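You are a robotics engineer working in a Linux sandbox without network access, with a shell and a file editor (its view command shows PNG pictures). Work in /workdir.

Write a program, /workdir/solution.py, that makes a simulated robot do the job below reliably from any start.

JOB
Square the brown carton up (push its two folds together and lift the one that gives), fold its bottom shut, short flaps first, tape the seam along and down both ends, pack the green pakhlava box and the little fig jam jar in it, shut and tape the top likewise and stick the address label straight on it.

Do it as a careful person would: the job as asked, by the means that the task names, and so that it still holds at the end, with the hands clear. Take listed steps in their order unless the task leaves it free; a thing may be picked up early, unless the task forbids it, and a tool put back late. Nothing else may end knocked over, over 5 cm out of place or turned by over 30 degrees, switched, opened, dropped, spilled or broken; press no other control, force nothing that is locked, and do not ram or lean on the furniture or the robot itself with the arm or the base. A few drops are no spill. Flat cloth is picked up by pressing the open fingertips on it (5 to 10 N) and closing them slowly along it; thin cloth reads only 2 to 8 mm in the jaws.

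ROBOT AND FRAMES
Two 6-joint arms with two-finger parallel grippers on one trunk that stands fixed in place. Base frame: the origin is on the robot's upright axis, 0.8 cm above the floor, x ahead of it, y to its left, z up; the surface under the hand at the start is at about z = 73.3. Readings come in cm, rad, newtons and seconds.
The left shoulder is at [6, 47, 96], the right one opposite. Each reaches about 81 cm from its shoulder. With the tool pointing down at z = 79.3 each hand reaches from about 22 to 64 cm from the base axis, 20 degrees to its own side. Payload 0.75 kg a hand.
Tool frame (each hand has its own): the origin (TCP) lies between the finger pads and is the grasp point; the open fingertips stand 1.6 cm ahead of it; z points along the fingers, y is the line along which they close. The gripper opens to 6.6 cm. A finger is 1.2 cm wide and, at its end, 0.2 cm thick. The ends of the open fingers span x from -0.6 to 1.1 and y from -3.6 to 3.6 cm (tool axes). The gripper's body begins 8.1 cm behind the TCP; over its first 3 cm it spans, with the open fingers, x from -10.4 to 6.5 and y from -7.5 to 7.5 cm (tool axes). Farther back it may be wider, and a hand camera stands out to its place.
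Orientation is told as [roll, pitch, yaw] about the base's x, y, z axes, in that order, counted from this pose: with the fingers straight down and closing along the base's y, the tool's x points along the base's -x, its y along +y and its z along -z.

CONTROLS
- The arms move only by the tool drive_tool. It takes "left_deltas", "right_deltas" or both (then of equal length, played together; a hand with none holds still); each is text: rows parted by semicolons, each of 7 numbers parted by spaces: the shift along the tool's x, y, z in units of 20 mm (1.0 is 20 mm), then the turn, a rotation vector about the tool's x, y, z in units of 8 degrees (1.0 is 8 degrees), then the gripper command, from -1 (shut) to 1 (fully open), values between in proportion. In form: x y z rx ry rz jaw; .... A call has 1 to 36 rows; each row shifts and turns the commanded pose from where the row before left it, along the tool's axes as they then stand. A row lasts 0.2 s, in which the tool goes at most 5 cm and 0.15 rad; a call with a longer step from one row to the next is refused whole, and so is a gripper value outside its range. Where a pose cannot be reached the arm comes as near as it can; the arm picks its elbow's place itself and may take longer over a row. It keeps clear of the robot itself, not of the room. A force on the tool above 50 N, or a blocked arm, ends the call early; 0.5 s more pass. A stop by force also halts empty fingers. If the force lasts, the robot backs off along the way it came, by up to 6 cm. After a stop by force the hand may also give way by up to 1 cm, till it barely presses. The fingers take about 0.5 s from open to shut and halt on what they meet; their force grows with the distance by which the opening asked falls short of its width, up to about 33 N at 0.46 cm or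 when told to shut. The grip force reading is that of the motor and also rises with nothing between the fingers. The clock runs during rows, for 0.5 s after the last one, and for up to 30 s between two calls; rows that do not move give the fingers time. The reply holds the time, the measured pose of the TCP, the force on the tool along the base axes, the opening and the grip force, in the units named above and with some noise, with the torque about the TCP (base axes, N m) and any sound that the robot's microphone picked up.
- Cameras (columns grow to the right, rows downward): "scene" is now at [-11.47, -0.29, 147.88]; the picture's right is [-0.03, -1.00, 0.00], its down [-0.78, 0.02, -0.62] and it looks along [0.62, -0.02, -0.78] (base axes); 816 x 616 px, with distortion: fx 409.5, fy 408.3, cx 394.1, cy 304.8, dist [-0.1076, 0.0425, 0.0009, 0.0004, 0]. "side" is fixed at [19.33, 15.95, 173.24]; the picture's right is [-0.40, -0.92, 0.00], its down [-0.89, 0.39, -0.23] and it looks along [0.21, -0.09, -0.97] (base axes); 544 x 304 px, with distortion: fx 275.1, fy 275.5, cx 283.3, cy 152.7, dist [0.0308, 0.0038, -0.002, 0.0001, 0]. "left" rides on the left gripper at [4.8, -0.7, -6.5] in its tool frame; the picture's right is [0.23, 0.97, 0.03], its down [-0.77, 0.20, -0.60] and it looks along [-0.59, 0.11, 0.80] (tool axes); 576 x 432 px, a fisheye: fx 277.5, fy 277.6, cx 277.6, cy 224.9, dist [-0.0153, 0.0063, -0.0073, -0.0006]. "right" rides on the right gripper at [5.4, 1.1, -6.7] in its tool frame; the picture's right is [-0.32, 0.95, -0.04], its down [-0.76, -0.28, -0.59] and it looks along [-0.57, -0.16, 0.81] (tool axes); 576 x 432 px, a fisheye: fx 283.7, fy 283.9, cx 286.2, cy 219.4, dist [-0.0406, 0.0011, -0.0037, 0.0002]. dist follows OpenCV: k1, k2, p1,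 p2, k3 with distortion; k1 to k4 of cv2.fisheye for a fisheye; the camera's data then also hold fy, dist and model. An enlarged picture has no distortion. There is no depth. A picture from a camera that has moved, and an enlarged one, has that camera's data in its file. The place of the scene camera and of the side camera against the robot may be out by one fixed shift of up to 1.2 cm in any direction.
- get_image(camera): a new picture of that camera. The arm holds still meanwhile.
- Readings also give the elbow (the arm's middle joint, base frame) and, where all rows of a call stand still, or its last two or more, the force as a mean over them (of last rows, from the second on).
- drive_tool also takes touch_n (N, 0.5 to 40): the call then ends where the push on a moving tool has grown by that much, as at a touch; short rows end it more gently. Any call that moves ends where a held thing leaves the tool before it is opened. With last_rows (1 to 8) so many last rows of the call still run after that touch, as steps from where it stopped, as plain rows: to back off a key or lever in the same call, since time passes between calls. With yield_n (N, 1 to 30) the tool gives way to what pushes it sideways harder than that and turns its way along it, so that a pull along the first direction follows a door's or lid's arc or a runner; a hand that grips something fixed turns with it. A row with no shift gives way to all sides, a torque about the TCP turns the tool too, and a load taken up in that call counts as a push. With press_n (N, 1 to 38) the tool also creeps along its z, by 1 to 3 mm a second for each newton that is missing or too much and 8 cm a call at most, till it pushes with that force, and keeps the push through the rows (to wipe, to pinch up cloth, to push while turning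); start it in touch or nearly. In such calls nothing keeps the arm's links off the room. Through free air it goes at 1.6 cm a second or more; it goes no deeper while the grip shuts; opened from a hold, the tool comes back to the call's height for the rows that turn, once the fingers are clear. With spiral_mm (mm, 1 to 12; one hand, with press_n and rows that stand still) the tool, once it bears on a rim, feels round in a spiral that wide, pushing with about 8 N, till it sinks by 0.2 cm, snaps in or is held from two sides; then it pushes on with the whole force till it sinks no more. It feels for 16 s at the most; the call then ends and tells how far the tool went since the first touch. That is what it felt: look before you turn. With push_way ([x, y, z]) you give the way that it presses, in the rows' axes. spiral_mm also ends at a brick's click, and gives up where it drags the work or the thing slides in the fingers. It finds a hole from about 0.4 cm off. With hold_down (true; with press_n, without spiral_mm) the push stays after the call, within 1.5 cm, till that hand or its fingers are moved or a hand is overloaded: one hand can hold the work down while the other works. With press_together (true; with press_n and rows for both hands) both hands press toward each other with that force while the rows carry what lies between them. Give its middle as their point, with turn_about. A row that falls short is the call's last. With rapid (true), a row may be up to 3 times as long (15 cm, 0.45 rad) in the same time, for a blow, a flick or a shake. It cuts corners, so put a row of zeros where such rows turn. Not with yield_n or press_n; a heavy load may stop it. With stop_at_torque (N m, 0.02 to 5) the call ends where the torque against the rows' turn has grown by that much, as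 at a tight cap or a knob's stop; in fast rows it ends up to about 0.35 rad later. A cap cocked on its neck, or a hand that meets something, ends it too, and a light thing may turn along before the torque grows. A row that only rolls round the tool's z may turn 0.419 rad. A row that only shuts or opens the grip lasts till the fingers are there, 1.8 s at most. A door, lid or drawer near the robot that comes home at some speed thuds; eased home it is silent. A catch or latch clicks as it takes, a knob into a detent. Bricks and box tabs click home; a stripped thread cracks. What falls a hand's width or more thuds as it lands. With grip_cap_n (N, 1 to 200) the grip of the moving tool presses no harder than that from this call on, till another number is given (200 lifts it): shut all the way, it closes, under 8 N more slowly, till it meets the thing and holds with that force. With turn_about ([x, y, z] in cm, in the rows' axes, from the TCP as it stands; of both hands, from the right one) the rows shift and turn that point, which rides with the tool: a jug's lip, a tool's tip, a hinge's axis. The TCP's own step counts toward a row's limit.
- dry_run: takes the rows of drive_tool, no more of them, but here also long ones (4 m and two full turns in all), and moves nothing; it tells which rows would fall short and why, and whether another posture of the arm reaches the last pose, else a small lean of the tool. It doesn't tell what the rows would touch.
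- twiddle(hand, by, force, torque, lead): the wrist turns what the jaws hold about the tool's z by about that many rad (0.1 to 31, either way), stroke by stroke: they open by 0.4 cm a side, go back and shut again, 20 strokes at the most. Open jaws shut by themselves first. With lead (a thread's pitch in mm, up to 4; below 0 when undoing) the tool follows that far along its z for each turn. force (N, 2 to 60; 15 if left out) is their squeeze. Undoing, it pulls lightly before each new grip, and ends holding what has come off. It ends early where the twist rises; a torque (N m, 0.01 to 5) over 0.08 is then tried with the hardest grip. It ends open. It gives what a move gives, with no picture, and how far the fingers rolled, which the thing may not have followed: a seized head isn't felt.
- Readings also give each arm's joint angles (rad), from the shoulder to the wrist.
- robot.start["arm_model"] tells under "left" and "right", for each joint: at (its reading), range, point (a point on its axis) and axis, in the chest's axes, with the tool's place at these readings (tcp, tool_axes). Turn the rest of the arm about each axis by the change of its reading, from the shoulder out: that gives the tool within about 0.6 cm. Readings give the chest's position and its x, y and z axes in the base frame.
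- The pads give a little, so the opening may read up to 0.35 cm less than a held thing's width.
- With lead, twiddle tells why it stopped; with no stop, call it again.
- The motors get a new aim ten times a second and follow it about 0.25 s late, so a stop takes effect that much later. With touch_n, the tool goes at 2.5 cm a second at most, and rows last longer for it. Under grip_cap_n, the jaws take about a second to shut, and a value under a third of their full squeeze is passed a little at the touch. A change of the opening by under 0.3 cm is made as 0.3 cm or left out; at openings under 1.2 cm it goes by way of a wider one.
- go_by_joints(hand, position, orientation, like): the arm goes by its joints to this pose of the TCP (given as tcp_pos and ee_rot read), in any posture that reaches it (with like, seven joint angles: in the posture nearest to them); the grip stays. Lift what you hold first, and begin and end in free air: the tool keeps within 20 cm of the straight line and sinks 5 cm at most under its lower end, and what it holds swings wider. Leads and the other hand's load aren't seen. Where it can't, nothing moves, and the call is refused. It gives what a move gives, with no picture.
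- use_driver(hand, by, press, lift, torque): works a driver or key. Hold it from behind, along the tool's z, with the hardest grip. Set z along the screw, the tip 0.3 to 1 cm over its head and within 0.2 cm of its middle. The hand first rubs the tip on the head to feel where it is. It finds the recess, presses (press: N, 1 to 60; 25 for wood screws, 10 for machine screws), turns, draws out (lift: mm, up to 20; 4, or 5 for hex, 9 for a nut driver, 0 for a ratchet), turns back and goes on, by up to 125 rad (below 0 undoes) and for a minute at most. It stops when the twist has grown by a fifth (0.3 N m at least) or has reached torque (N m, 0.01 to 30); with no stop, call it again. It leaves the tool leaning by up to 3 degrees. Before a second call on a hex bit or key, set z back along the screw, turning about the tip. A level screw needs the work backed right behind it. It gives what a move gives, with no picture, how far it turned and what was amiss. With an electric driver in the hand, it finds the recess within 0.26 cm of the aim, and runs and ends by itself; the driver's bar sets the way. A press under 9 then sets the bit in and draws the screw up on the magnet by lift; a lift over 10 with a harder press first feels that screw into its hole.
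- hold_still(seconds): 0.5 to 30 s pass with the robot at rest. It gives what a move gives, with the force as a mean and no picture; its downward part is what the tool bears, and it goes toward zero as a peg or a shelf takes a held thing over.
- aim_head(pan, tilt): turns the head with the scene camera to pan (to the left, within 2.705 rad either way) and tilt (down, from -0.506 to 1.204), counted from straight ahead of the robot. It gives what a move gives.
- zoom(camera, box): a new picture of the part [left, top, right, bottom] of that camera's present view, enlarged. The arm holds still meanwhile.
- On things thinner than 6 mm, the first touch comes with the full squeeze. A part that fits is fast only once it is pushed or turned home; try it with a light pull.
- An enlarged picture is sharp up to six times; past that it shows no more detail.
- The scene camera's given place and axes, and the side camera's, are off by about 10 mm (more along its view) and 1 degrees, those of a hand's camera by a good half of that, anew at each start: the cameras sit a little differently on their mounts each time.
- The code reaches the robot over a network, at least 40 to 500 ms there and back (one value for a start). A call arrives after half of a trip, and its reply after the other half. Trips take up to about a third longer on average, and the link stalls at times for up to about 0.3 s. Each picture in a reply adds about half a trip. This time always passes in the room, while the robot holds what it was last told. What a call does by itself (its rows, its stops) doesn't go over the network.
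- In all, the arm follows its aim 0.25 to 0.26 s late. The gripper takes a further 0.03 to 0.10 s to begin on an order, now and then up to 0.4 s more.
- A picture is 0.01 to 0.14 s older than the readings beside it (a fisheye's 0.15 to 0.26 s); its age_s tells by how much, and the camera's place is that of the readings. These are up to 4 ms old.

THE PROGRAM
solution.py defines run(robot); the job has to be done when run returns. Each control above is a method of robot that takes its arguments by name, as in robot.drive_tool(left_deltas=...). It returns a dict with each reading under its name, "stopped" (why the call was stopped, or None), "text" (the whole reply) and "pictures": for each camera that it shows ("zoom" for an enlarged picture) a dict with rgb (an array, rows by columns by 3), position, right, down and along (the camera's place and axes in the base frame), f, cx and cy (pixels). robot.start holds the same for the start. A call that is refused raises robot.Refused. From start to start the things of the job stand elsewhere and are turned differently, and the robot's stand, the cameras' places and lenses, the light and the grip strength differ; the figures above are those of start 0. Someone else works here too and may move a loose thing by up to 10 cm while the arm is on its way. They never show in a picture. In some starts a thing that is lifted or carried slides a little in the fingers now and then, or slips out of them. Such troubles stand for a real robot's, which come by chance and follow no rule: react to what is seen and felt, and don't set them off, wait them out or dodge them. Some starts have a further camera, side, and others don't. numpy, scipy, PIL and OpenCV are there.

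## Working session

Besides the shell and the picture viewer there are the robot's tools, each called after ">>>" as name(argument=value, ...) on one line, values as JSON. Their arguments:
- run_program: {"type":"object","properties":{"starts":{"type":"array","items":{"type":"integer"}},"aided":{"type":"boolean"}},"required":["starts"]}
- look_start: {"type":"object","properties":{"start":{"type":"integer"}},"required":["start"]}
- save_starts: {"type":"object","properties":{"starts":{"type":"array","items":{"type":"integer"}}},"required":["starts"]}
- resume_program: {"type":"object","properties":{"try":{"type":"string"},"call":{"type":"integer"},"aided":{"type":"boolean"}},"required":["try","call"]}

Start 0 reads:
clock: 0.0
left_tcp_pos: [39.01, 29.99, 97.38]
left_ee_rot: [0.007, 0.014, -0.003]
left_ft_force: [0.6, -0.8, -0.5]
left_wrist_torque: [-0.01, -0.07, 0.01]
left_gripper_width: 6.6
left_grasp_force: 0.1
left_joint angles: [0.475, 0.086, 0.0, 1.756, 0.0, 1.316, 0.471]
left_elbow: [13.61, 43.1, 125.4]
right_tcp_pos: [33.69, -10.22, 103.07]
right_ee_rot: [-0.014, 0.011, 0.007]
right_ft_force: [-0.5, 0.3, 0.5]
right_wrist_torque: [-0.03, -0.02, -0.03]
right_gripper_width: 6.6
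right_grasp_force: 0.1
right_joint angles: [0.925, 0.37, 0.0, 1.159, 0.0, 1.628, 0.918]
right_elbow: [15.9, -33.9, 121.8]
chest position: [0.0, 0.02, 96.01]
chest axes: [[1.0, 0.0, 0.0], [0.0, 1.0, 0.0], [0.0, 0.0, 1.0]]
head pan, tilt: [-0.031, 0.901]
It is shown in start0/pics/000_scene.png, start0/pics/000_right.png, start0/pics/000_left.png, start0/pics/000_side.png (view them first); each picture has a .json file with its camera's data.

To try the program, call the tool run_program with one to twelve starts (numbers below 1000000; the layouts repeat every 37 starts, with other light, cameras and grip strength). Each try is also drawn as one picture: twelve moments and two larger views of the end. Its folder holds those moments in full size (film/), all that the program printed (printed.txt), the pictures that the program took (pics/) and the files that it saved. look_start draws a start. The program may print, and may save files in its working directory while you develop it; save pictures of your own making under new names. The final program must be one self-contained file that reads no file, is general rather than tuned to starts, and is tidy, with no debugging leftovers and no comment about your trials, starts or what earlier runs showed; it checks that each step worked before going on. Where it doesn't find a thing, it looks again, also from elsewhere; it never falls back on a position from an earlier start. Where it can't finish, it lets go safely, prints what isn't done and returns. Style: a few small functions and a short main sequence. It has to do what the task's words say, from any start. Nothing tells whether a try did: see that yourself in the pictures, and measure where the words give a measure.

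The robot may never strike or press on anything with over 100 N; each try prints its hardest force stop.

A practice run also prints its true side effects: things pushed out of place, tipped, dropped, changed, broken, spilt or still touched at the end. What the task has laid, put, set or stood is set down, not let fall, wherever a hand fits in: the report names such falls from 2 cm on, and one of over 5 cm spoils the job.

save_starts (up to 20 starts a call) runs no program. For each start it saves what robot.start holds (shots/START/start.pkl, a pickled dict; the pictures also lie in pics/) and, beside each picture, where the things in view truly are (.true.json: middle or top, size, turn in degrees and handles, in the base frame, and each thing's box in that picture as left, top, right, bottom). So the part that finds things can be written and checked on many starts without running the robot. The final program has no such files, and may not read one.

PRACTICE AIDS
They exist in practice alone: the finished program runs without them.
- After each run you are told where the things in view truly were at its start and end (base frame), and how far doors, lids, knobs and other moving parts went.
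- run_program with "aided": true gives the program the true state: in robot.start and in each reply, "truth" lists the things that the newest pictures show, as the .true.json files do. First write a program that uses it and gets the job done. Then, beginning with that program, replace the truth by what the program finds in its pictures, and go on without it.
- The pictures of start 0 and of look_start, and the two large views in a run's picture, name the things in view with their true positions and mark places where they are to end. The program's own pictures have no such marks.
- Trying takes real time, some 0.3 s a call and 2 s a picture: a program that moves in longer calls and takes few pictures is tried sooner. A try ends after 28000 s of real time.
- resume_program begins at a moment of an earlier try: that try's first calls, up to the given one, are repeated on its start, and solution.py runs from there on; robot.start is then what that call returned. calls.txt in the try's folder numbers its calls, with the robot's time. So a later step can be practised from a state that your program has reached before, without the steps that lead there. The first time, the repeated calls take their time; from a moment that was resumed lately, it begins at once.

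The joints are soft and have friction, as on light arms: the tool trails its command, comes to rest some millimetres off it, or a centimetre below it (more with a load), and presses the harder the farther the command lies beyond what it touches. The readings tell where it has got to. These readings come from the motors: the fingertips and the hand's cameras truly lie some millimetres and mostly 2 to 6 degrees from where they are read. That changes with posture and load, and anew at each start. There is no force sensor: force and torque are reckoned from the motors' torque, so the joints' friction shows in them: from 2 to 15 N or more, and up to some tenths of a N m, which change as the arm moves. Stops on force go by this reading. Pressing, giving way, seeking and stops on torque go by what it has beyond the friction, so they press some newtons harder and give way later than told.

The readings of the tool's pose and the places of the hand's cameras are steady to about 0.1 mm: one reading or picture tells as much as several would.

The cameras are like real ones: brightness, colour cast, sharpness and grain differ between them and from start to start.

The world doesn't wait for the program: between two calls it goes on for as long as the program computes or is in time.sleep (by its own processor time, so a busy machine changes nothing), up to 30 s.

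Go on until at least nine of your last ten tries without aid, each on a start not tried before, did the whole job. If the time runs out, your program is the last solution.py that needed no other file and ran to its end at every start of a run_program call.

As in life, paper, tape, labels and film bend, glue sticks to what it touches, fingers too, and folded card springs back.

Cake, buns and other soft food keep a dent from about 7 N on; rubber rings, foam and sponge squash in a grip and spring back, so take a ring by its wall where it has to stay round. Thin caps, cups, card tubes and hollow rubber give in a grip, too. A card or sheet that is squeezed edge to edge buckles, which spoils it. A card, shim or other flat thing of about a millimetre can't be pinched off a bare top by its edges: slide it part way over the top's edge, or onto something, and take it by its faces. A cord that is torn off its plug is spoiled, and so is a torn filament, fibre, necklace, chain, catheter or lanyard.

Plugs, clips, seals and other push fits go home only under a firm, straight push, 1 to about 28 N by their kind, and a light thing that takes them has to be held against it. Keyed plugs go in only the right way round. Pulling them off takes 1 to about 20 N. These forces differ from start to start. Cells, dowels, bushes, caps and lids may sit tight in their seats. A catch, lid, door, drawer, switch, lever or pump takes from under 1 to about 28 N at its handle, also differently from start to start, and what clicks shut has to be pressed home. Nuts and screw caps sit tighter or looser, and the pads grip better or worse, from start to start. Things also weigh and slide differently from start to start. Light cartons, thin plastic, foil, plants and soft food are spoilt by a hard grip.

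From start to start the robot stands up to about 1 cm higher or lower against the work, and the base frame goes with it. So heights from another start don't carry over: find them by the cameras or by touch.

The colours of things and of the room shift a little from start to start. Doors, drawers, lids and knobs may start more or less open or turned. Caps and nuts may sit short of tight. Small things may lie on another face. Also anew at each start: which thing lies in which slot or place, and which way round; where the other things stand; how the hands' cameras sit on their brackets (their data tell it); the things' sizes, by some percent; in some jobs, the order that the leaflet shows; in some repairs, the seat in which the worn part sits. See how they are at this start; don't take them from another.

```bash
cd /workdir; ls -laR . | head -50; cat start0/pics/*.json; nproc; free -g; python3 -V
```

```text
.:
total 16
drwxr-xr-x  4 agent agent 4096 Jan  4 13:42 .
drwxr-xr-x 22 root  root  4096 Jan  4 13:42 ..
drwxr-xr-x  2 agent agent 4096 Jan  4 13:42 pics
drwxr-xr-x  3 agent agent 4096 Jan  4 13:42 start0

./pics:
total 8
drwxr-xr-x 2 agent agent 4096 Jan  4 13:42 .
drwxr-xr-x 4 agent agent 4096 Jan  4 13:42 ..

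./start0:
total 12
drwxr-xr-x 3 agent agent 4096 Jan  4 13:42 .
drwxr-xr-x 4 agent agent 4096 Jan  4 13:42 ..
drwxr-xr-x 2 agent agent 4096 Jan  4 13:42 pics

./start0/pics:
total 1768
drwxr-xr-x 2 agent agent   4096 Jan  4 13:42 .
drwxr-xr-x 3 agent agent   4096 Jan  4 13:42 ..
-rw-r--r-- 1 agent agent    275 Jan  1  1970 000_left.json
-rw-r--r-- 1 agent agent 395759 Jan  1  1970 000_left.png
-rw-r--r-- 1 agent agent    272 Jan  1  1970 000_right.json
-rw-r--r-- 1 agent agent 387409 Jan  1  1970 000_right.png
-rw-r--r-- 1 agent agent    276 Jan  1  1970 000_scene.json
-rw-r--r-- 1 agent agent 741377 Jan  1  1970 000_scene.png
-rw-r--r-- 1 agent agent    271 Jan  1  1970 000_side.json
-rw-r--r-- 1 agent agent 253316 Jan  1  1970 000_side.png
{"position": [34.16, 29.32, 103.91], "right": [-0.2251, 0.9741, -0.0223], "down": [0.7813, 0.1941, 0.5932], "along": [0.5822, 0.1161, -0.8048], "f": 277.5, "cx": 277.6, "cy": 224.9, "fy": 277.6, "dist": [-0.0153, 0.0063, -0.0073, -0.0006], "model": "fisheye", "age_s": 0.219}{"position": [28.4, -9.12, 109.96], "right": [0.3175, 0.9479, 0.0223], "down": [0.7632, -0.2695, 0.5873], "along": [0.5628, -0.1695, -0.809], "f": 283.7, "cx": 286.2, "cy": 219.4, "fy": 283.9, "dist": [-0.0406, 0.0011, -0.0037, 0.0002], "model": "fisheye", "age_s": 0.165}{"position": [-11.47, -0.29, 147.88], "right": [-0.0315, -0.9995, 0.0], "down": [-0.7829, 0.0247, -0.6216], "along": [0.6213, -0.0196, -0.7833], "f": 409.5, "cx": 394.1, "cy": 304.8, "fy": 408.3, "dist": [-0.1076, 0.0425, 0.0009, 0.0004, 0], "model": "radial", "age_s": 0.033}{"position": [19.33, 15.95, 173.24], "right": [-0.4035, -0.915, 0.0], "down": [-0.8909, 0.3929, -0.228], "along": [0.2086, -0.092, -0.9737], "f": 275.1, "cx": 283.3, "cy": 152.7, "fy": 275.5, "dist": [0.0308, 0.0038, -0.002, 0.0001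, 0], "model": "radial", "age_s": 0.067}2
               total        used        free      shared  buff/cache   available
Mem:               3           0           3           0           0           3
Swap:              0           0           0
Python 3.13.15
```

View /workdir/start0/pics/000_scene.png

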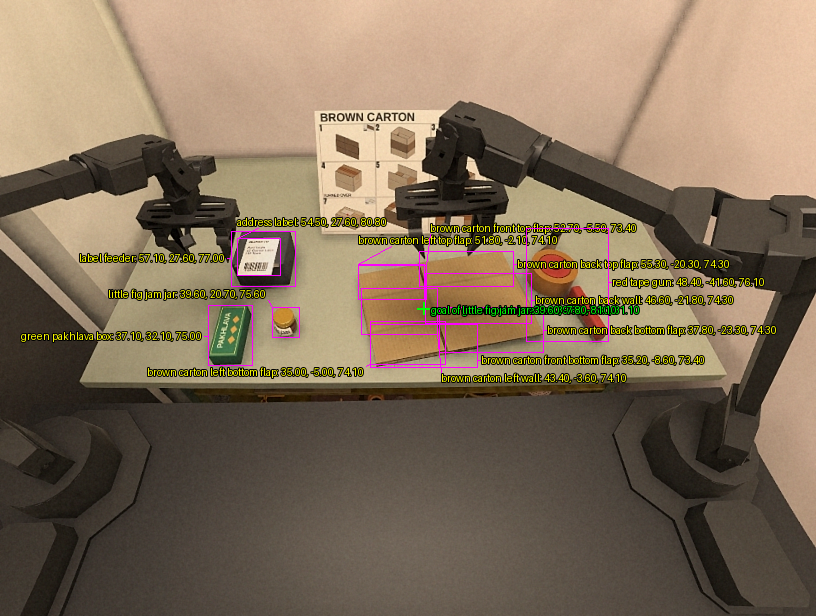

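View /workdir/start0/pics/000_right.png

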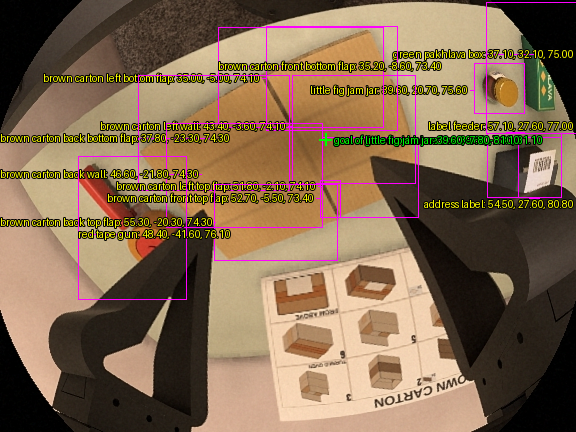

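View /workdir/start0/pics/000_left.png

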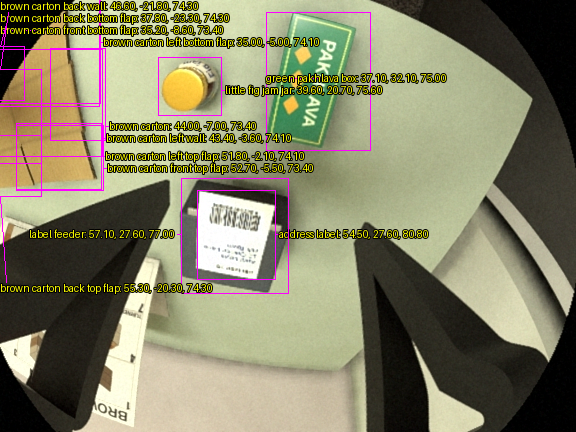

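View /workdir/start0/pics/000_side.png

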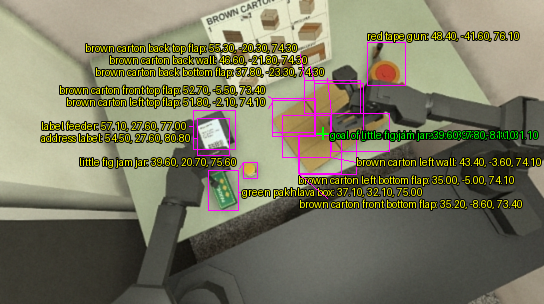

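>>> save_starts(starts=[0,1,2,3,4,5,6,7,8,9,10,11,12,13,14,15,16,17,18,19])

```text
shots/0: start.pkl, pics/000_scene.true.json, pics/000_right.true.json, pics/000_left.true.json, pics/000_side.true.json
shots/1: start.pkl, pics/000_scene.true.json, pics/000_right.true.json, pics/000_left.true.json, pics/000_side.true.json
shots/2: start.pkl, pics/000_scene.true.json, pics/000_right.true.json, pics/000_left.true.json, pics/000_side.true.json
shots/3: start.pkl, pics/000_scene.true.json, pics/000_right.true.json, pics/000_left.true.json, pics/000_side.true.json
shots/4: start.pkl, pics/000_scene.true.json, pics/000_right.true.json, pics/000_left.true.json, pics/000_side.true.json
shots/5: start.pkl, pics/000_scene.true.json, pics/000_right.true.json, pics/000_left.true.json, pics/000_side.true.json
shots/6: start.pkl, pics/000_scene.true.json, pics/000_right.true.json, pics/000_left.true.json, pics/000_side.true.json
shots/7: start.pkl, pics/000_scene.true.json, pics/000_right.true.json, pics/000_left.true.json, pics/000_side.true.json
shots/8: start.pkl, pics/000_scene.true.json, pics/000_right.true.json, pics/000_left.true.json, pics/000_side.true.json
shots/9: start.pkl, pics/000_scene.true.json, pics/000_right.true.json, pics/000_left.true.json, pics/000_side.true.json
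shots/10: start.pkl, pics/000_scene.true.json, pics/000_right.true.json, pics/000_left.true.json, pics/000_side.true.json
shots/11: start.pkl, pics/000_scene.true.json, pics/000_right.true.json, pics/000_left.true.json, pics/000_side.true.json
shots/12: start.pkl, pics/000_scene.true.json, pics/000_right.true.json, pics/000_left.true.json, pics/000_side.true.json
shots/13: start.pkl, pics/000_scene.true.json, pics/000_right.true.json, pics/000_left.true.json, pics/000_side.true.json
shots/14: start.pkl, pics/000_scene.true.json, pics/000_right.true.json, pics/000_left.true.json, pics/000_side.true.json
shots/15: start.pkl, pics/000_scene.true.json, pics/000_right.true.json, pics/000_left.true.json, pics/000_side.true.json
shots/16: start.pkl, pics/000_scene.true.json, pics/000_right.true.json, pics/000_left.true.json, pics/000_side.true.json
shots/17: start.pkl, pics/000_scene.true.json, pics/000_right.true.json, pics/000_left.true.json, pics/000_side.true.json
shots/18: start.pkl, pics/000_scene.true.json, pics/000_right.true.json, pics/000_left.true.json, pics/000_side.true.json
shots/19: start.pkl, pics/000_scene.true.json, pics/000_right.true.json, pics/000_left.true.json, pics/000_side.true.json
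```

```bash
cd /workdir; ls shots/0 shots/0/pics; cat shots/0/pics/*scene.true.json; python3 -c "
import pickle
d=pickle.load(open('shots/0/start.pkl','rb'))
for k,v in d.items():
    if k=='pictures':
        for c,p in v.items(): print(c,{a:(b if a!='rgb' else b.shape) for a,b in p.items()})
    else: print(k,v)
"; pip list 2>/dev/null
```

```text
shots/0:
pics
start.pkl

shots/0/pics:
000_left.json
000_left.png
000_left.true.json
000_right.json
000_right.png
000_right.true.json
000_scene.json
000_scene.png
000_scene.true.json
000_side.json
000_side.png
000_side.true.json
{"time_s": 0.0, "things": [{"name": "brown carton", "centre": [44.0, -7.0, 73.4], "size": [22.0, 10.1, 0.4], "yaw": -80.0, "tilt": 0, "foot_top_z": [73.2, 73.6]}, {"name": "green pakhlava box", "centre": [37.1, 32.1, 75.0], "size": [12.7, 5.8, 3.6], "yaw": 0.0, "tilt": 0, "foot_top_z": [73.2, 76.8], "box": [208, 305, 252, 365]}, {"name": "brown carton inside", "top": [39.6, -7.8, 81.1], "size": [20.8, 13.8], "yaw": -80.0}, {"name": "little fig jam jar", "centre": [39.6, 20.7, 75.6], "size": [5.1, 5.1, 4.7], "yaw": -108.0, "tilt": 0, "foot_top_z": [73.2, 78.0], "box": [272, 307, 299, 337]}, {"name": "address label", "centre": [54.5, 27.6, 80.8], "size": [7.6, 11.4, 0.0], "yaw": -91.0, "tilt": 0, "foot_top_z": [80.7, 80.8], "box": [237, 238, 280, 275]}, {"name": "label feeder", "centre": [57.1, 27.6, 77.0], "size": [12.0, 11.8, 7.5], "yaw": -91.0, "tilt": 0, "foot_top_z": [73.2, 80.7], "box": [231, 231, 295, 286]}, {"name": "brown carton left bottom flap", "centre": [35.0, -5.0, 74.1], "handles": [[32.5, -7.9, 74.2]], "moves": "turns", "axis": [0.17, -0.98, 0.03], "pivot": [38.8, -4.4, 74.1], "now": 0.0, "shut_open": [90.0, 0.0], "box": [370, 321, 445, 364]}, {"name": "brown carton front bottom flap",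 "centre": [35.2, -8.6, 73.4], "handles": [[31.7, -5.6, 73.4]], "moves": "turns", "axis": [-0.17, 0.99, 0.0], "pivot": [39.0, -7.9, 73.4], "now": 0.0, "shut_open": [90.0, 0.0], "box": [370, 324, 477, 367]}, {"name": "brown carton left wall", "centre": [43.4, -3.6, 74.1], "moves": "turns", "axis": [-0.99, -0.17, 0.0], "pivot": [44.7, -11.0, 74.2], "now": 2.0, "shut_open": [90.0, 0.0], "box": [361, 288, 437, 334]}, {"name": "brown carton back bottom flap", "centre": [37.8, -23.3, 74.3], "handles": [[35.5, -27.3, 74.3]], "moves": "turns", "axis": [0.17, -0.99, 0.0], "pivot": [41.6, -22.7, 74.3], "now": 0.0, "shut_open": [90.0, 0.0], "box": [439, 307, 543, 352]}, {"name": "brown carton back wall", "centre": [46.6, -21.8, 74.3], "moves": "turns", "axis": [-0.99, -0.17, 0.0], "pivot": [48.5, -32.6, 74.1], "now": 178.0, "shut_open": [90.0, 0.0], "box": [425, 273, 531, 323]}, {"name": "brown carton left top flap", "centre": [51.8, -2.1, 74.1], "handles": [[54.7, -1.6, 74.1]], "moves": "turns", "axis": [-0.17, 0.98, -0.03], "pivot": [48.0, -2.8, 74.1], "now": 0.0, "shut_open": [90.0, 0.0], "box": [358, 264, 424, 299]}, {"name": "brown carton front top flap", "centre": [52.7, -5.5, 73.4], "handles": [[55.7, -5.0, 73.4]], "moves": "turns", "axis": [0.17, -0.99, 0.0], "pivot": [49.0, -6.1, 73.4], "now": 0.0, "shut_open": [90.0, 0.0], "box": [358, 265, 426, 299]}, {"name": "brown carton back top flap", "centre": [55.3, -20.3, 74.3], "handles": [[58.3, -19.7, 74.3]], "moves": "turns", "axis": [-0.17, 0.99, 0.0], "pivot": [51.6, -20.9, 74.3], "now": 0.0, "shut_open": [90.0, 0.0], "box": [419, 251, 513, 286]}, {"name": "red tape gun", "centre": [48.4, -41.6, 76.1], "size": [30.7, 12.5, 5.8], "yaw": 11.0, "tilt": 0, "foot_top_z": [73.2, 79.0], "handles": [[39.6, -45.1, 76.1]], "box": [526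, 228, 608, 341]}]}stopped None
text clock: 0.0
left_tcp_pos: [39.01, 29.99, 97.38]
left_ee_rot: [0.007, 0.014, -0.003]
left_ft_force: [0.6, -0.8, -0.5]
left_wrist_torque: [-0.01, -0.07, 0.01]
left_gripper_width: 6.6
left_grasp_force: 0.1
left_joint angles: [0.475, 0.086, 0.0, 1.756, 0.0, 1.316, 0.471]
left_elbow: [13.61, 43.1, 125.4]
right_tcp_pos: [33.69, -10.22, 103.07]
right_ee_rot: [-0.014, 0.011, 0.007]
right_ft_force: [-0.5, 0.3, 0.5]
right_wrist_torque: [-0.03, -0.02, -0.03]
right_gripper_width: 6.6
right_grasp_force: 0.1
right_joint angles: [0.925, 0.37, 0.0, 1.159, 0.0, 1.628, 0.918]
right_elbow: [15.9, -33.9, 121.8]
chest position: [0.0, 0.02, 96.01]
chest axes: [[1.0, 0.0, 0.0], [0.0, 1.0, 0.0], [0.0, 0.0, 1.0]]
head pan, tilt: [-0.031, 0.901]
clock 0.0
left_tcp_pos [39.01, 29.99, 97.38]
left_ee_rot [0.007, 0.014, -0.003]
left_ft_force [0.6, -0.8, -0.5]
left_wrist_torque [-0.01, -0.07, 0.01]
left_gripper_width 6.6
left_grasp_force 0.1
left_joint angles [0.475, 0.086, 0.0, 1.756, 0.0, 1.316, 0.471]
left_elbow [13.61, 43.1, 125.4]
right_tcp_pos [33.69, -10.22, 103.07]
right_ee_rot [-0.014, 0.011, 0.007]
right_ft_force [-0.5, 0.3, 0.5]
right_wrist_torque [-0.03, -0.02, -0.03]
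right_gripper_width 6.6
right_grasp_force 0.1
right_joint angles [0.925, 0.37, 0.0, 1.159, 0.0, 1.628, 0.918]
right_elbow [15.9, -33.9, 121.8]
chest position [0.0, 0.02, 96.01]
chest axes [[1.0, 0.0, 0.0], [0.0, 1.0, 0.0], [0.0, 0.0, 1.0]]
head pan, tilt [-0.031, 0.901]
scene {'position': array([-11.47,  -0.29, 147.88]), 'right': array([-0.0315, -0.9995,  0.    ]), 'down': array([-0.7829,  0.0247, -0.6216]), 'along': array([ 0.6213, -0.0196, -0.7833]), 'f': 409.5, 'cx': 394.1, 'cy': 304.8, 'fy': 408.3, 'dist': array([-0.1076,  0.0425,  0.0009,  0.0004,  0.    ]), 'model': 'radial', 'age_s': 0.033, 'rgb': (616, 816, 3)}
right {'position': array([ 28.4 ,  -9.12, 109.96]), 'right': array([0.3175, 0.9479, 0.0223]), 'down': array([ 0.7632, -0.2695,  0.5873]), 'along': array([ 0.5628, -0.1695, -0.809 ]), 'f': 283.7, 'cx': 286.2, 'cy': 219.4, 'fy': 283.9, 'dist': array([-0.0406,  0.0011, -0.0037,  0.0002]), 'model': 'fisheye', 'age_s': 0.165, 'rgb': (432, 576, 3)}
left {'position': array([ 34.16,  29.32, 103.91]), 'right': array([-0.2251,  0.9741, -0.0223]), 'down': array([0.7813, 0.1941, 0.5932]), 'along': array([ 0.5822,  0.1161, -0.8048]), 'f': 277.5, 'cx': 277.6, 'cy': 224.9, 'fy': 277.6, 'dist': array([-0.0153,  0.0063, -0.0073, -0.0006]), 'model': 'fisheye', 'age_s': 0.219, 'rgb': (432, 576, 3)}
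side {'position': array([ 19.33,  15.95, 173.24]), 'right': array([-0.4035, -0.915 ,  0.    ]), 'down': array([-0.8909,  0.3929, -0.228 ]), 'along': array([ 0.2086, -0.092 , -0.9737]), 'f': 275.1, 'cx': 283.3, 'cy': 152.7, 'fy': 275.5, 'dist': array([ 0.0308,  0.0038, -0.002 ,  0.0001,  0.    ]), 'model': 'radial', 'age_s': 0.067, 'rgb': (304, 544, 3)}
arm_model {'left': {'at': [0.47525, 0.08622, 0.0, 1.75545, 0.00035, 1.3158, 0.47159], 'range': [[-3.05433, 3.05433], [-1.81514, 1.22173], [0.0, 0.0], [0.03491, 3.10669], [-3.05433, 3.05433], [-1.8326, 2.19911], [-3.05433, 3.05433]], 'point': [[6.0, 47.0, -4.81], [6.0, 47.0, 0.0], [6.0, 47.0, 0.0], [13.57, 43.1, 29.38], [30.71, 34.29, 24.03], [39.27, 29.88, 21.35], [39.13, 29.95, 10.88]], 'axis': [[0.0, 0.0, -1.0], [0.4575, 0.8892, 0.0], [0.0, 0.0, 0.0], [0.4575, 0.8892, 0.0], [-0.8568, 0.4409, 0.2674], [0.4574, 0.8892, -0.0004], [0.0142, -0.0068, 0.9999]], 'slides': [False, False, False, False, False, False, False], 'tcp': [39.0, 30.01, 1.38], 'tool_axes': [[-0.9999, 0.0026, 0.0134], [0.0027, 1.0, 0.0068], [-0.0134, 0.0068, -0.9999]]}, 'right': {'at': [0.92555, 0.37018, 0.0, 1.1596, 0.0007, 1.62909, 0.91839], 'range': [[-3.05433, 3.05433], [-1.81514, 1.22173], [0.0, 0.0], [0.03491, 3.10669], [-3.05433, 3.05433], [-1.8326, 2.19911], [-3.05433, 3.05433]], 'point': [[6.0, -47.0, -4.8], [6.0, -47.0, 0.0], [6.0, -47.0, 0.0], [15.87, -33.89, 25.81], [27.89, -17.93, 26.63], [33.89, -9.94, 27.04], [33.78, -10.09, 16.57]], 'axis': [[0.0, 0.0, 1.0], [-0.7989, 0.6014, 0.0], [0.0, 0.0, 0.0], [-0.7989, 0.6014, 0.0], [0.6009, 0.7983, 0.0409], [-0.799, 0.6014, 0.0006], [-0.011, -0.0135, -0.9998]], 'slides': [False, False, False, False, False, False, False], 'tcp': [33.68, -10.21, 7.07], 'tool_axes': [[-0.9999, -0.0063, 0.0103], [-0.0064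, 0.9999, -0.0135], [-0.0102, -0.0135, -0.9999]]}}
```

```bash
cd /workdir; python3 -c "
import numpy,scipy,cv2,PIL;print(numpy.__version__,scipy.__version__,cv2.__version__)
import json,glob
from PIL import Image
for s in range(20):
    T={}
    for f in glob.glob(f'shots/{s}/pics/*.true.json'):
        for t in json.load(open(f))['things']: T[t['name']]=t
    print(s,' | '.join(f\"{n.split()[-1]} {T[n].get('centre',T[n].get('top'))} {T[n]['size']} {T[n]['yaw']:.0f}\".replace(', ',',') for n in ['brown carton','brown carton inside','green pakhlava box','little fig jam jar','address label','red tape gun'] if n in T))
W=Image.new('RGB',(4*480,4*270))
for s in range(16):
    W.paste(Image.open(f'shots/{s}/pics/000_scene.png').crop((60,60,760,454)).resize((480,270)),((s%4)*480,(s//4)*270))
W.save('m.png')
"; which gcc g++ ffmpeg; python3 -c "import mujoco"; python3 -c "import matplotlib"
```

```text
2.3.5 1.16.1 4.12.0
0 carton [44.0,-7.0,73.4] [22.0,10.1,0.4] -80 | inside [39.6,-7.8,81.1] [20.8,13.8] -80 | box [37.1,32.1,75.0] [12.7,5.8,3.6] 0 | jar [39.6,20.7,75.6] [5.1,5.1,4.7] -108 | label [54.5,27.6,80.8] [7.6,11.4,0.0] -91 | gun [48.4,-41.6,76.1] [30.7,12.5,5.8] 11
1 carton [42.8,-10.7,73.9] [22.0,10.1,0.4] -57 | inside [39.1,-13.1,81.6] [20.8,13.8] -57 | box [35.9,30.3,75.5] [12.8,5.9,3.5] 13 | jar [33.2,11.1,76.3] [5.6,5.6,5.2] -67 | label [51.0,21.1,81.3] [7.6,11.4,0.0] -85
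2 carton [42.3,-3.1,74.9] [22.0,10.1,0.4] -74 | inside [38.0,-4.4,82.6] [20.8,13.8] -74 | box [35.8,37.5,76.3] [12.5,5.7,3.1] -2 | jar [34.1,23.0,77.2] [5.2,5.2,4.8] -85 | label [51.8,31.6,82.3] [7.6,11.4,0.0] -87
3 carton [39.1,-11.7,74.3] [22.0,10.1,0.4] -72 | inside [34.8,-13.1,82.0] [20.8,13.8] -72 | box [34.1,31.5,75.9] [12.0,5.5,3.5] -30 | jar [32.5,20.8,76.7] [5.5,5.5,5.1] -97 | label [51.8,21.5,81.7] [7.6,11.4,0.0] -56
4 carton [44.1,-4.7,73.7] [22.0,10.1,0.4] -77 | inside [39.7,-5.7,81.3] [20.8,13.8] -77 | box [38.1,22.9,75.2] [12.7,5.8,3.5] 15 | jar [43.4,16.3,75.9] [5.2,5.2,4.8] -79 | label [53.4,21.8,81.0] [7.6,11.4,0.0] -97
5 carton [35.6,-4.4,74.5] [22.0,10.1,0.4] -66 | inside [31.5,-6.2,82.2] [20.8,13.8] -66 | box [35.6,29.4,76.1] [11.8,5.4,3.5] 17 | jar [32.7,19.1,76.9] [5.5,5.5,5.1] -69 | label [50.8,26.9,81.9] [7.6,11.4,0.0] -98
6 carton [49.3,-5.6,73.4] [22.0,10.1,0.4] -79 | inside [44.9,-6.4,81.1] [20.8,13.8] -79 | box [35.5,30.1,74.9] [12.2,5.6,3.3] 38 | jar [38.2,18.6,75.6] [5.1,5.1,4.7] -108 | label [54.5,25.2,80.8] [7.6,11.4,0.0] -97
7 carton [40.5,-2.7,73.3] [22.0,10.1,0.4] -82 | inside [36.1,-3.3,81.0] [20.8,13.8] -82 | box [43.0,35.0,74.8] [12.2,5.6,3.4] -2 | jar [39.4,21.6,75.8] [5.7,5.7,5.2] -87 | label [59.7,35.5,80.6] [7.6,11.4,0.0] -117
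8 carton [39.8,-3.8,74.9] [22.0,10.1,0.4] -88 | inside [35.3,-4.0,82.6] [20.8,13.8] -88 | box [36.9,38.0,76.3] [12.9,5.9,3.2] 15 | jar [32.2,27.2,77.4] [5.6,5.6,5.2] -66 | label [50.0,28.7,82.3] [7.6,11.4,0.0] -108
9 carton [42.7,-6.4,73.5] [22.0,10.1,0.4] -105 | inside [38.4,-5.2,81.2] [20.8,13.8] -105 | box [35.9,32.4,75.0] [11.3,5.2,3.4] 25 | jar [33.4,21.2,75.8] [5.4,5.4,5.0] -84 | label [49.7,30.7,80.8] [7.6,11.4,0.0] -91
10 carton [39.6,-3.4,74.8] [22.0,10.1,0.4] -69 | inside [35.4,-5.0,82.5] [20.8,13.8] -69 | box [35.1,33.6,76.3] [11.8,5.4,3.2] -26 | jar [33.6,25.4,77.3] [5.7,5.7,5.3] -101 | label [53.6,29.5,82.2] [7.6,11.4,0.0] -85
11 carton [46.3,-9.0,73.3] [22.0,10.1,0.4] -101 | inside [41.9,-8.1,81.0] [20.8,13.8] -101 | box [44.0,29.9,74.7] [12.1,5.5,3.2] -10 | jar [44.6,20.8,75.6] [5.4,5.4,5.0] -114 | label [59.9,21.0,80.6] [7.6,11.4,0.0] -87
12 carton [42.4,1.2,74.7] [22.0,10.1,0.4] -101 | inside [38.0,2.1,82.3] [20.8,13.8] -101 | box [36.1,36.3,76.1] [11.2,5.1,3.2] 7 | jar [35.5,25.6,77.1] [5.7,5.7,5.3] -91 | label [51.5,33.2,82.0] [7.6,11.4,0.0] -89
13 carton [47.1,-12.5,74.9] [22.0,10.1,0.4] -80 | inside [42.7,-13.3,82.6] [20.8,13.8] -80 | box [45.2,28.7,76.5] [11.8,5.4,3.5] -8 | jar [46.3,12.4,77.3] [5.5,5.5,5.1] -118 | label [58.4,23.8,82.2] [7.6,11.4,0.0] -89
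14 carton [39.8,-10.5,75.1] [22.0,10.1,0.4] -86 | inside [35.3,-10.8,82.8] [20.8,13.8] -86 | box [32.1,34.8,76.6] [11.5,5.2,3.2] -40 | jar [36.2,17.4,77.6] [5.8,5.8,5.3] -115 | label [49.2,23.6,82.5] [7.6,11.4,0.0] -67
15 carton [44.9,-9.4,73.5] [22.0,10.1,0.4] -78 | inside [40.5,-10.4,81.2] [20.8,13.8] -78 | box [34.9,31.1,75.1] [12.8,5.9,3.5] 1 | jar [40.9,22.6,75.8] [5.2,5.2,4.8] -119 | label [51.7,26.5,80.9] [7.6,11.4,0.0] -94 | gun [53.0,-43.8,76.3] [30.7,12.5,5.8] 47
16 carton [36.6,-17.8,75.1] [22.0,10.1,0.4] -86 | inside [32.2,-18.2,82.8] [20.8,13.8] -86 | box [38.4,21.8,76.7] [11.2,5.1,3.6] -22 | jar [36.1,7.7,77.5] [5.4,5.4,5.0] -101 | label [52.0,14.7,82.5] [7.6,11.4,0.0] -96 | gun [39.6,-53.7,77.9] [30.7,12.5,5.8] 61
17 carton [39.0,-4.5,74.1] [22.0,10.1,0.4] -88 | inside [34.5,-4.6,81.7] [20.8,13.8] -88 | box [32.2,34.6,75.5] [12.4,5.7,3.2] -3 | jar [34.0,21.6,76.3] [5.1,5.1,4.7] -75 | label [49.1,27.2,81.4] [7.6,11.4,0.0] -91
18 carton [42.0,-6.8,74.0] [22.0,10.1,0.4] -93 | inside [37.6,-6.5,81.7] [20.8,13.8] -93 | box [32.0,33.7,75.4] [12.9,5.9,3.2] 0 | jar [40.6,19.7,76.4] [5.7,5.7,5.2] -110 | label [51.0,24.8,81.3] [7.6,11.4,0.0] -107
19 carton [35.8,-1.9,73.4] [22.0,10.1,0.4] -77 | inside [31.4,-2.9,81.1] [20.8,13.8] -77 | box [32.8,35.6,74.9] [12.5,5.7,3.4] -9 | jar [37.6,24.9,75.8] [5.6,5.6,5.2] -67 | label [49.4,33.5,80.7] [7.6,11.4,0.0] -84which: no gcc in (/usr/local/sbin:/usr/local/bin:/usr/sbin:/usr/bin:/sbin:/bin)
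which: no g++ in (/usr/local/sbin:/usr/local/bin:/usr/sbin:/usr/bin:/sbin:/bin)
which: no ffmpeg in (/usr/local/sbin:/usr/local/bin:/usr/sbin:/usr/bin:/sbin:/bin)
Traceback (most recent call last):
  File "<string>", line 1, in <module>
    import matplotlib
ModuleNotFoundError: No module named 'matplotlib'
```

View /workdir/m.png

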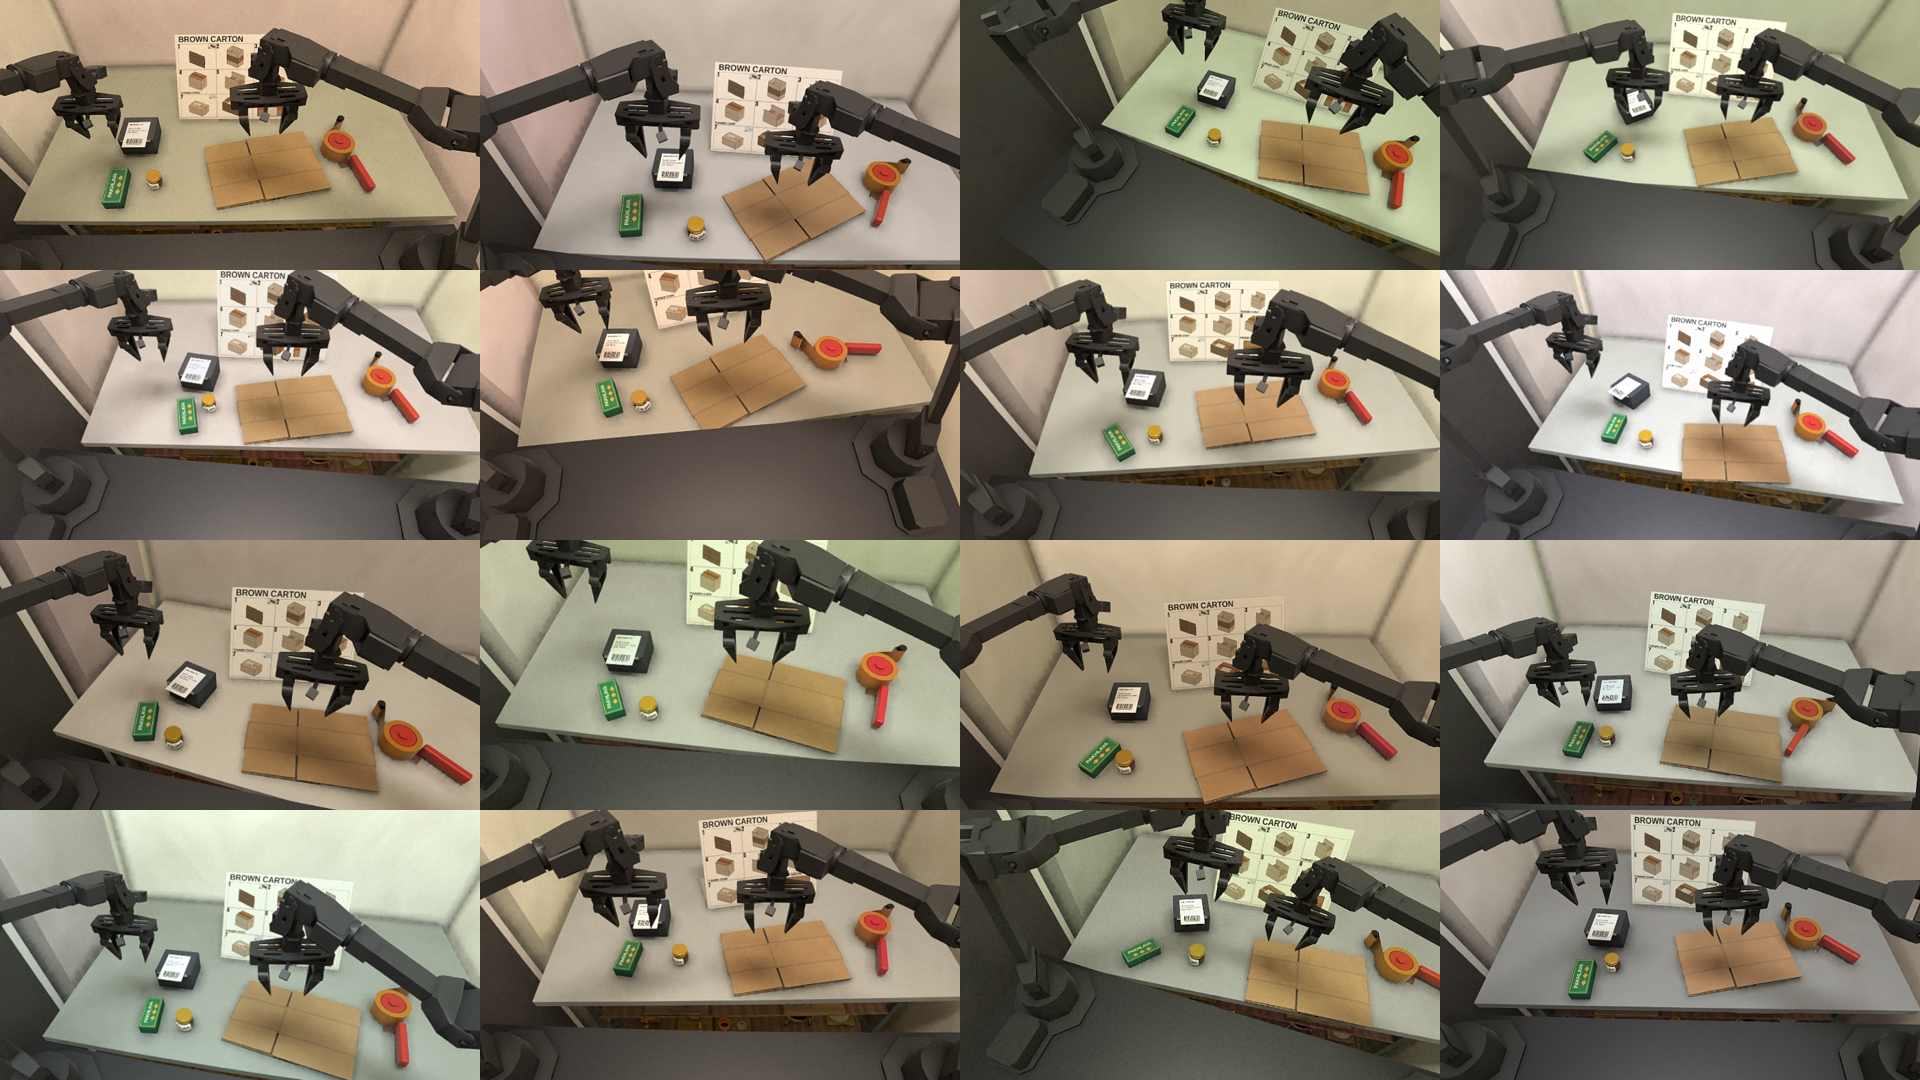

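```bash
cd /workdir; cat > solution.py <<'EOF'
import numpy as np
def run(robot):
    def show(r): print({k:r[k] for k in ['clock','left_tcp_pos','left_ee_rot','right_tcp_pos','right_ee_rot','right_ft_force','stopped']}, list(r['pictures']))
    r=robot.drive_tool(right_deltas=';'.join(['0.5 -1.5 -0.7 0 0 0 1']*10), left_deltas=';'.join(['0.5 0.5 -1 0 0 0 1']*10)); print(r['text']); print(r.keys()); show(r)
    for i in range(3):
        r=robot.drive_tool(right_deltas='0 0 0 0 0 0 1'); show(r)
    r=robot.get_image(camera='scene'); print(r.get('truth'))
    robot.zoom(camera='scene',box=[305,100,495,245])
    robot.zoom(camera='scene',box=[490,215,660,345])
    robot.zoom(camera='scene',box=[210,210,330,300])
    robot.zoom(camera='scene',box=[345,230,555,385])
    robot.get_image(camera='right')
    robot.get_image(camera='left')
EOF
```

```text
(no output)
```

>>> run_program(starts=[0], aided=true)

```text
start 0: the program ran to its end; ended at 10 s after 11 calls; force stops 0; side effects: none; picture: runs/002_start0/film.png
truly, at the start (base frame, cm): brown carton middle [44.0, -7.0, 73.4], turned -80.0 degrees; green pakhlava box middle [37.1, 32.1, 75.0], turned 0.0 degrees; brown carton inside top [39.6, -7.8, 81.1], turned -80.0 degrees; little fig jam jar middle [39.6, 20.7, 75.6], turned -108.0 degrees; address label middle [54.5, 27.6, 80.8], turned -91.0 degrees; label feeder middle [57.1, 27.6, 77.0], turned -91.0 degrees; brown carton left bottom flap middle [35.0, -5.0, 74.1], turned to 0.0 degrees (shut 90.0, open 0.0); brown carton front bottom flap middle [35.2, -8.6, 73.4], turned to 0.0 degrees (shut 90.0, open 0.0); brown carton left wall middle [43.4, -3.6, 74.1], turned to 2.0 degrees (shut 90.0, open 0.0); brown carton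 back bottom flap middle [37.8, -23.3, 74.3], turned to 0.0 degrees (shut 90.0, open 0.0); brown carton back wall middle [46.6, -21.8, 74.3], turned to 178.0 degrees (shut 90.0, open 0.0); brown carton left top flap middle [51.8, -2.1, 74.1], turned to 0.0 degrees (shut 90.0, open 0.0); brown carton front top flap middle [52.7, -5.5, 73.4], turned to 0.0 degrees (shut 90.0, open 0.0); brown carton back top flap middle [55.3, -20.3, 74.3], turned to 0.0 degrees (shut 90.0, open 0.0); red tape gun middle [48.4, -41.6, 76.1], turned 11.0 degrees
truly, at the end (base frame, cm): brown carton middle [44.0, -7.0, 73.4], turned -80.0 degrees; green pakhlava box middle [37.1, 32.1, 75.0], turned 0.0 degrees; brown carton inside top [39.6, -7.8, 81.1], turned -80.0 degrees; little fig jam jar middle [39.6, 20.7, 75.6], turned -108.0 degrees; address label middle [54.5, 27.6, 80.8], turned -91.0 degrees
truly, parts that move: brown carton left bottom flap turns from 90 (shut) to 0 (open) degrees: 0 at the start, 0 to 0 on the way, 0 at the end; brown carton front bottom flap turns from 90 (shut) to 0 (open) degrees: 0 at the start, 0 to 0 on the way, 0 at the end; brown carton left wall turns from 90 (shut) to 0 (open) degrees: 2 at the start, 2 to 2 on the way, 2 at the end; brown carton back bottom flap turns from 90 (shut) to 0 (open) degrees: 0 at the start, 0 to 0 on the way, 0 at the end; brown carton back wall turns from 90 (shut) to 0 (open) degrees: 178 at the start, 178 to 178 on the way, 178 at the end; brown carton left top flap turns from 90 (shut) to 0 (open) degrees: 0 at the start, 0 to 0 on the way, 0 at the end; brown carton front top flap turns from 90 (shut) to 0 (open) degrees: 0 at the start, 0 to 0 on the way, 0 at the end; brown carton back top flap turns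 from 90 (shut) to 0 (open) degrees: 0 at the start, 0 to 0 on the way, 0 at the end
ight_gripper_width: 6.6
right_grasp_force: 0.1
right_joint angles: [0.351, -0.461, 0.0, 1.627, 0.002, 1.993, 0.346]
right_elbow: [-1.51, -49.69, 125.49]
left joints allow a turn about the tool's z of: [3.316, -2.618]
right joints allow a turn about the tool's z of: [2.618, -3.316]
chest position: [0.0, 0.02, 96.01]
chest axes: [[1.0, 0.0, 0.0], [0.0, 1.0, 0.0], [0.0, 0.0, 1.0]]
head pan, tilt: [-0.031, 0.901]
dict_keys(['stopped', 'text', 'clock', 'left_tcp_pos', 'left_ee_rot', 'left_ft_force', 'left_wrist_torque', 'left_gripper_width', 'left_grasp_force', 'left_joint angles', 'left_elbow', 'right_tcp_pos', 'right_ee_rot', 'right_ft_force', 'right_wrist_torque', 'right_gripper_width', 'right_grasp_force', 'right_joint angles', 'right_elbow', "left joints allow a turn about the tool's z of", "right joints allow a turn about the tool's z of", 'chest position', 'chest axes', 'head pan, tilt', 'truth', 'pictures'])
{'clock': 2.7, 'left_tcp_pos': [29.31, 39.85, 117.06], 'left_ee_rot': [0.003, 0.021, -0.002], 'right_tcp_pos': [24.07, -40.35, 117.38], 'right_ee_rot': [-0.004, 0.016, 0.005], 'right_ft_force': [1.7, -0.2, -1.3], 'stopped': None} []
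{'clock': 3.8, 'left_tcp_pos': [29.28, 39.85, 117.09], 'left_ee_rot': [0.003, 0.021, -0.002], 'right_tcp_pos': [24.02, -40.38, 117.4], 'right_ee_rot': [-0.004, 0.016, 0.005], 'right_ft_force': [1.4, 1.4, -0.8], 'stopped': None} []
{'clock': 5.0, 'left_tcp_pos': [29.28, 39.85, 117.09], 'left_ee_rot': [0.003, 0.021, -0.002], 'right_tcp_pos': [24.02, -40.38, 117.4], 'right_ee_rot': [-0.004, 0.016, 0.005], 'right_ft_force': [1.2, 0.6, -0.8], 'stopped': None} []
{'clock': 6.0, 'left_tcp_pos': [29.28, 39.85, 117.09], 'left_ee_rot': [0.003, 0.021, -0.002], 'right_tcp_pos': [24.02, -40.38, 117.4], 'right_ee_rot': [-0.004, 0.016, 0.005], 'right_ft_force': [1.5, 1.0, -0.6], 'stopped': None} []
[{'name': 'brown carton', 'centre': [44.0, -7.0, 73.4], 'size': [22.0, 10.1, 0.4], 'yaw': -80.0, 'tilt': 0, 'foot_top_z': [73.2, 73.6]}, {'name': 'green pakhlava box', 'centre': [37.1, 32.1, 75.0], 'size': [12.7, 5.8, 3.6], 'yaw': 0.0, 'tilt': 0, 'foot_top_z': [73.2, 76.8]}, {'name': 'brown carton inside', 'top': [39.6, -7.8, 81.1], 'size': [20.8, 13.8], 'yaw': -80.0}, {'name': 'little fig jam jar', 'centre': [39.6, 20.7, 75.6], 'size': [5.1, 5.1, 4.7], 'yaw': -108.0, 'tilt': 0, 'foot_top_z': [73.2, 78.0]}, {'name': 'address label', 'centre': [54.5, 27.6, 80.8], 'size': [7.6, 11.4, 0.0], 'yaw': -91.0, 'tilt': 0, 'foot_top_z': [80.7, 80.8]}]
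```

```bash
cd /workdir; ls -R runs/002_start0 | head -50; cat runs/002_start0/calls.txt | cut -c1-200; cat runs/002_start0/pics/*zoom*.json; cat > mont.py <<'EOF'
import sys
from PIL import Image, ImageDraw
def mont(files,out='m.png',cols=2,w=800):
    ims=[Image.open(f).convert('RGB') for f in files]
    ims=[i.resize((w,int(i.height*w/i.width)),Image.LANCZOS) for i in ims]
    h=max(i.height for i in ims); rows=(len(ims)+cols-1)//cols
    W=Image.new('RGB',(cols*w,rows*h))
    for k,i in enumerate(ims):
        ImageDraw.Draw(i).text((3,3),files[k].split('/')[-1],fill=(255,255,0))
        W.paste(i,((k%cols)*w,(k//cols)*h))
    W.save(out)
if __name__=='__main__':
    mont(sys.argv[3:],cols=int(sys.argv[1]),w=int(sys.argv[2]))
EOF
python3 mont.py 2 900 runs/002_start0/pics/*zoom*.png
```

```text
runs/002_start0:
calls.txt
film
film.png
pics
printed.txt
solution.py

runs/002_start0/film:
00_0s.png
01_0s.png
02_6s.png
03_6s.png
04_6s.png
05_6s.png
06_6s.png
07_6s.png
08_6s.png
09_6s.png
10_10s.png
11_10s.png

runs/002_start0/pics:
000_left.json
000_left.png
000_right.json
000_right.png
000_scene.json
000_scene.png
000_side.json
000_side.png
006_scene.json
006_scene.png
007_zoom.json
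007_zoom.png
008_zoom.json
008_zoom.png
009_zoom.json
009_zoom.png
010_zoom.json
010_zoom.png
011_right.json
011_right.png
012_left.json
012_left.png
1 2.7 s drive_tool
2 3.8 s drive_tool
3 5.0 s drive_tool
4 6.0 s drive_tool
5 6.4 s get_image
6 7.0 s zoom
7 7.5 s zoom
8 8.1 s zoom
9 8.7 s zoom
10 9.3 s get_image
11 9.8 s get_image
{"position": [-11.47, -0.29, 147.88], "right": [-0.0315, -0.9995, 0.0], "down": [-0.7829, 0.0247, -0.6216], "along": [0.6213, -0.0196, -0.7833], "f": 1647.1, "cx": 383.4, "cy": 853.6, "age_s": 0.034}{"position": [-11.47, -0.29, 147.88], "right": [-0.0315, -0.9995, 0.0], "down": [-0.7829, 0.0247, -0.6216], "along": [0.6213, -0.0196, -0.7833], "f": 1839.7, "cx": -433.5, "cy": 423.9, "age_s": 0.051}{"position": [-11.47, -0.29, 147.88], "right": [-0.0315, -0.9995, 0.0], "down": [-0.7829, 0.0247, -0.6216], "along": [0.6213, -0.0196, -0.7833], "f": 2675.0, "cx": 1235.9, "cy": 640.9, "age_s": 0.044}{"position": [-11.47, -0.29, 147.88], "right": [-0.0315, -0.9995, 0.0], "down": [-0.7829, 0.0247, -0.6216], "along": [0.6213, -0.0196, -0.7833], "f": 1565.8, "cx": 188.8, "cy": 295.7, "age_s": 0.034}
```

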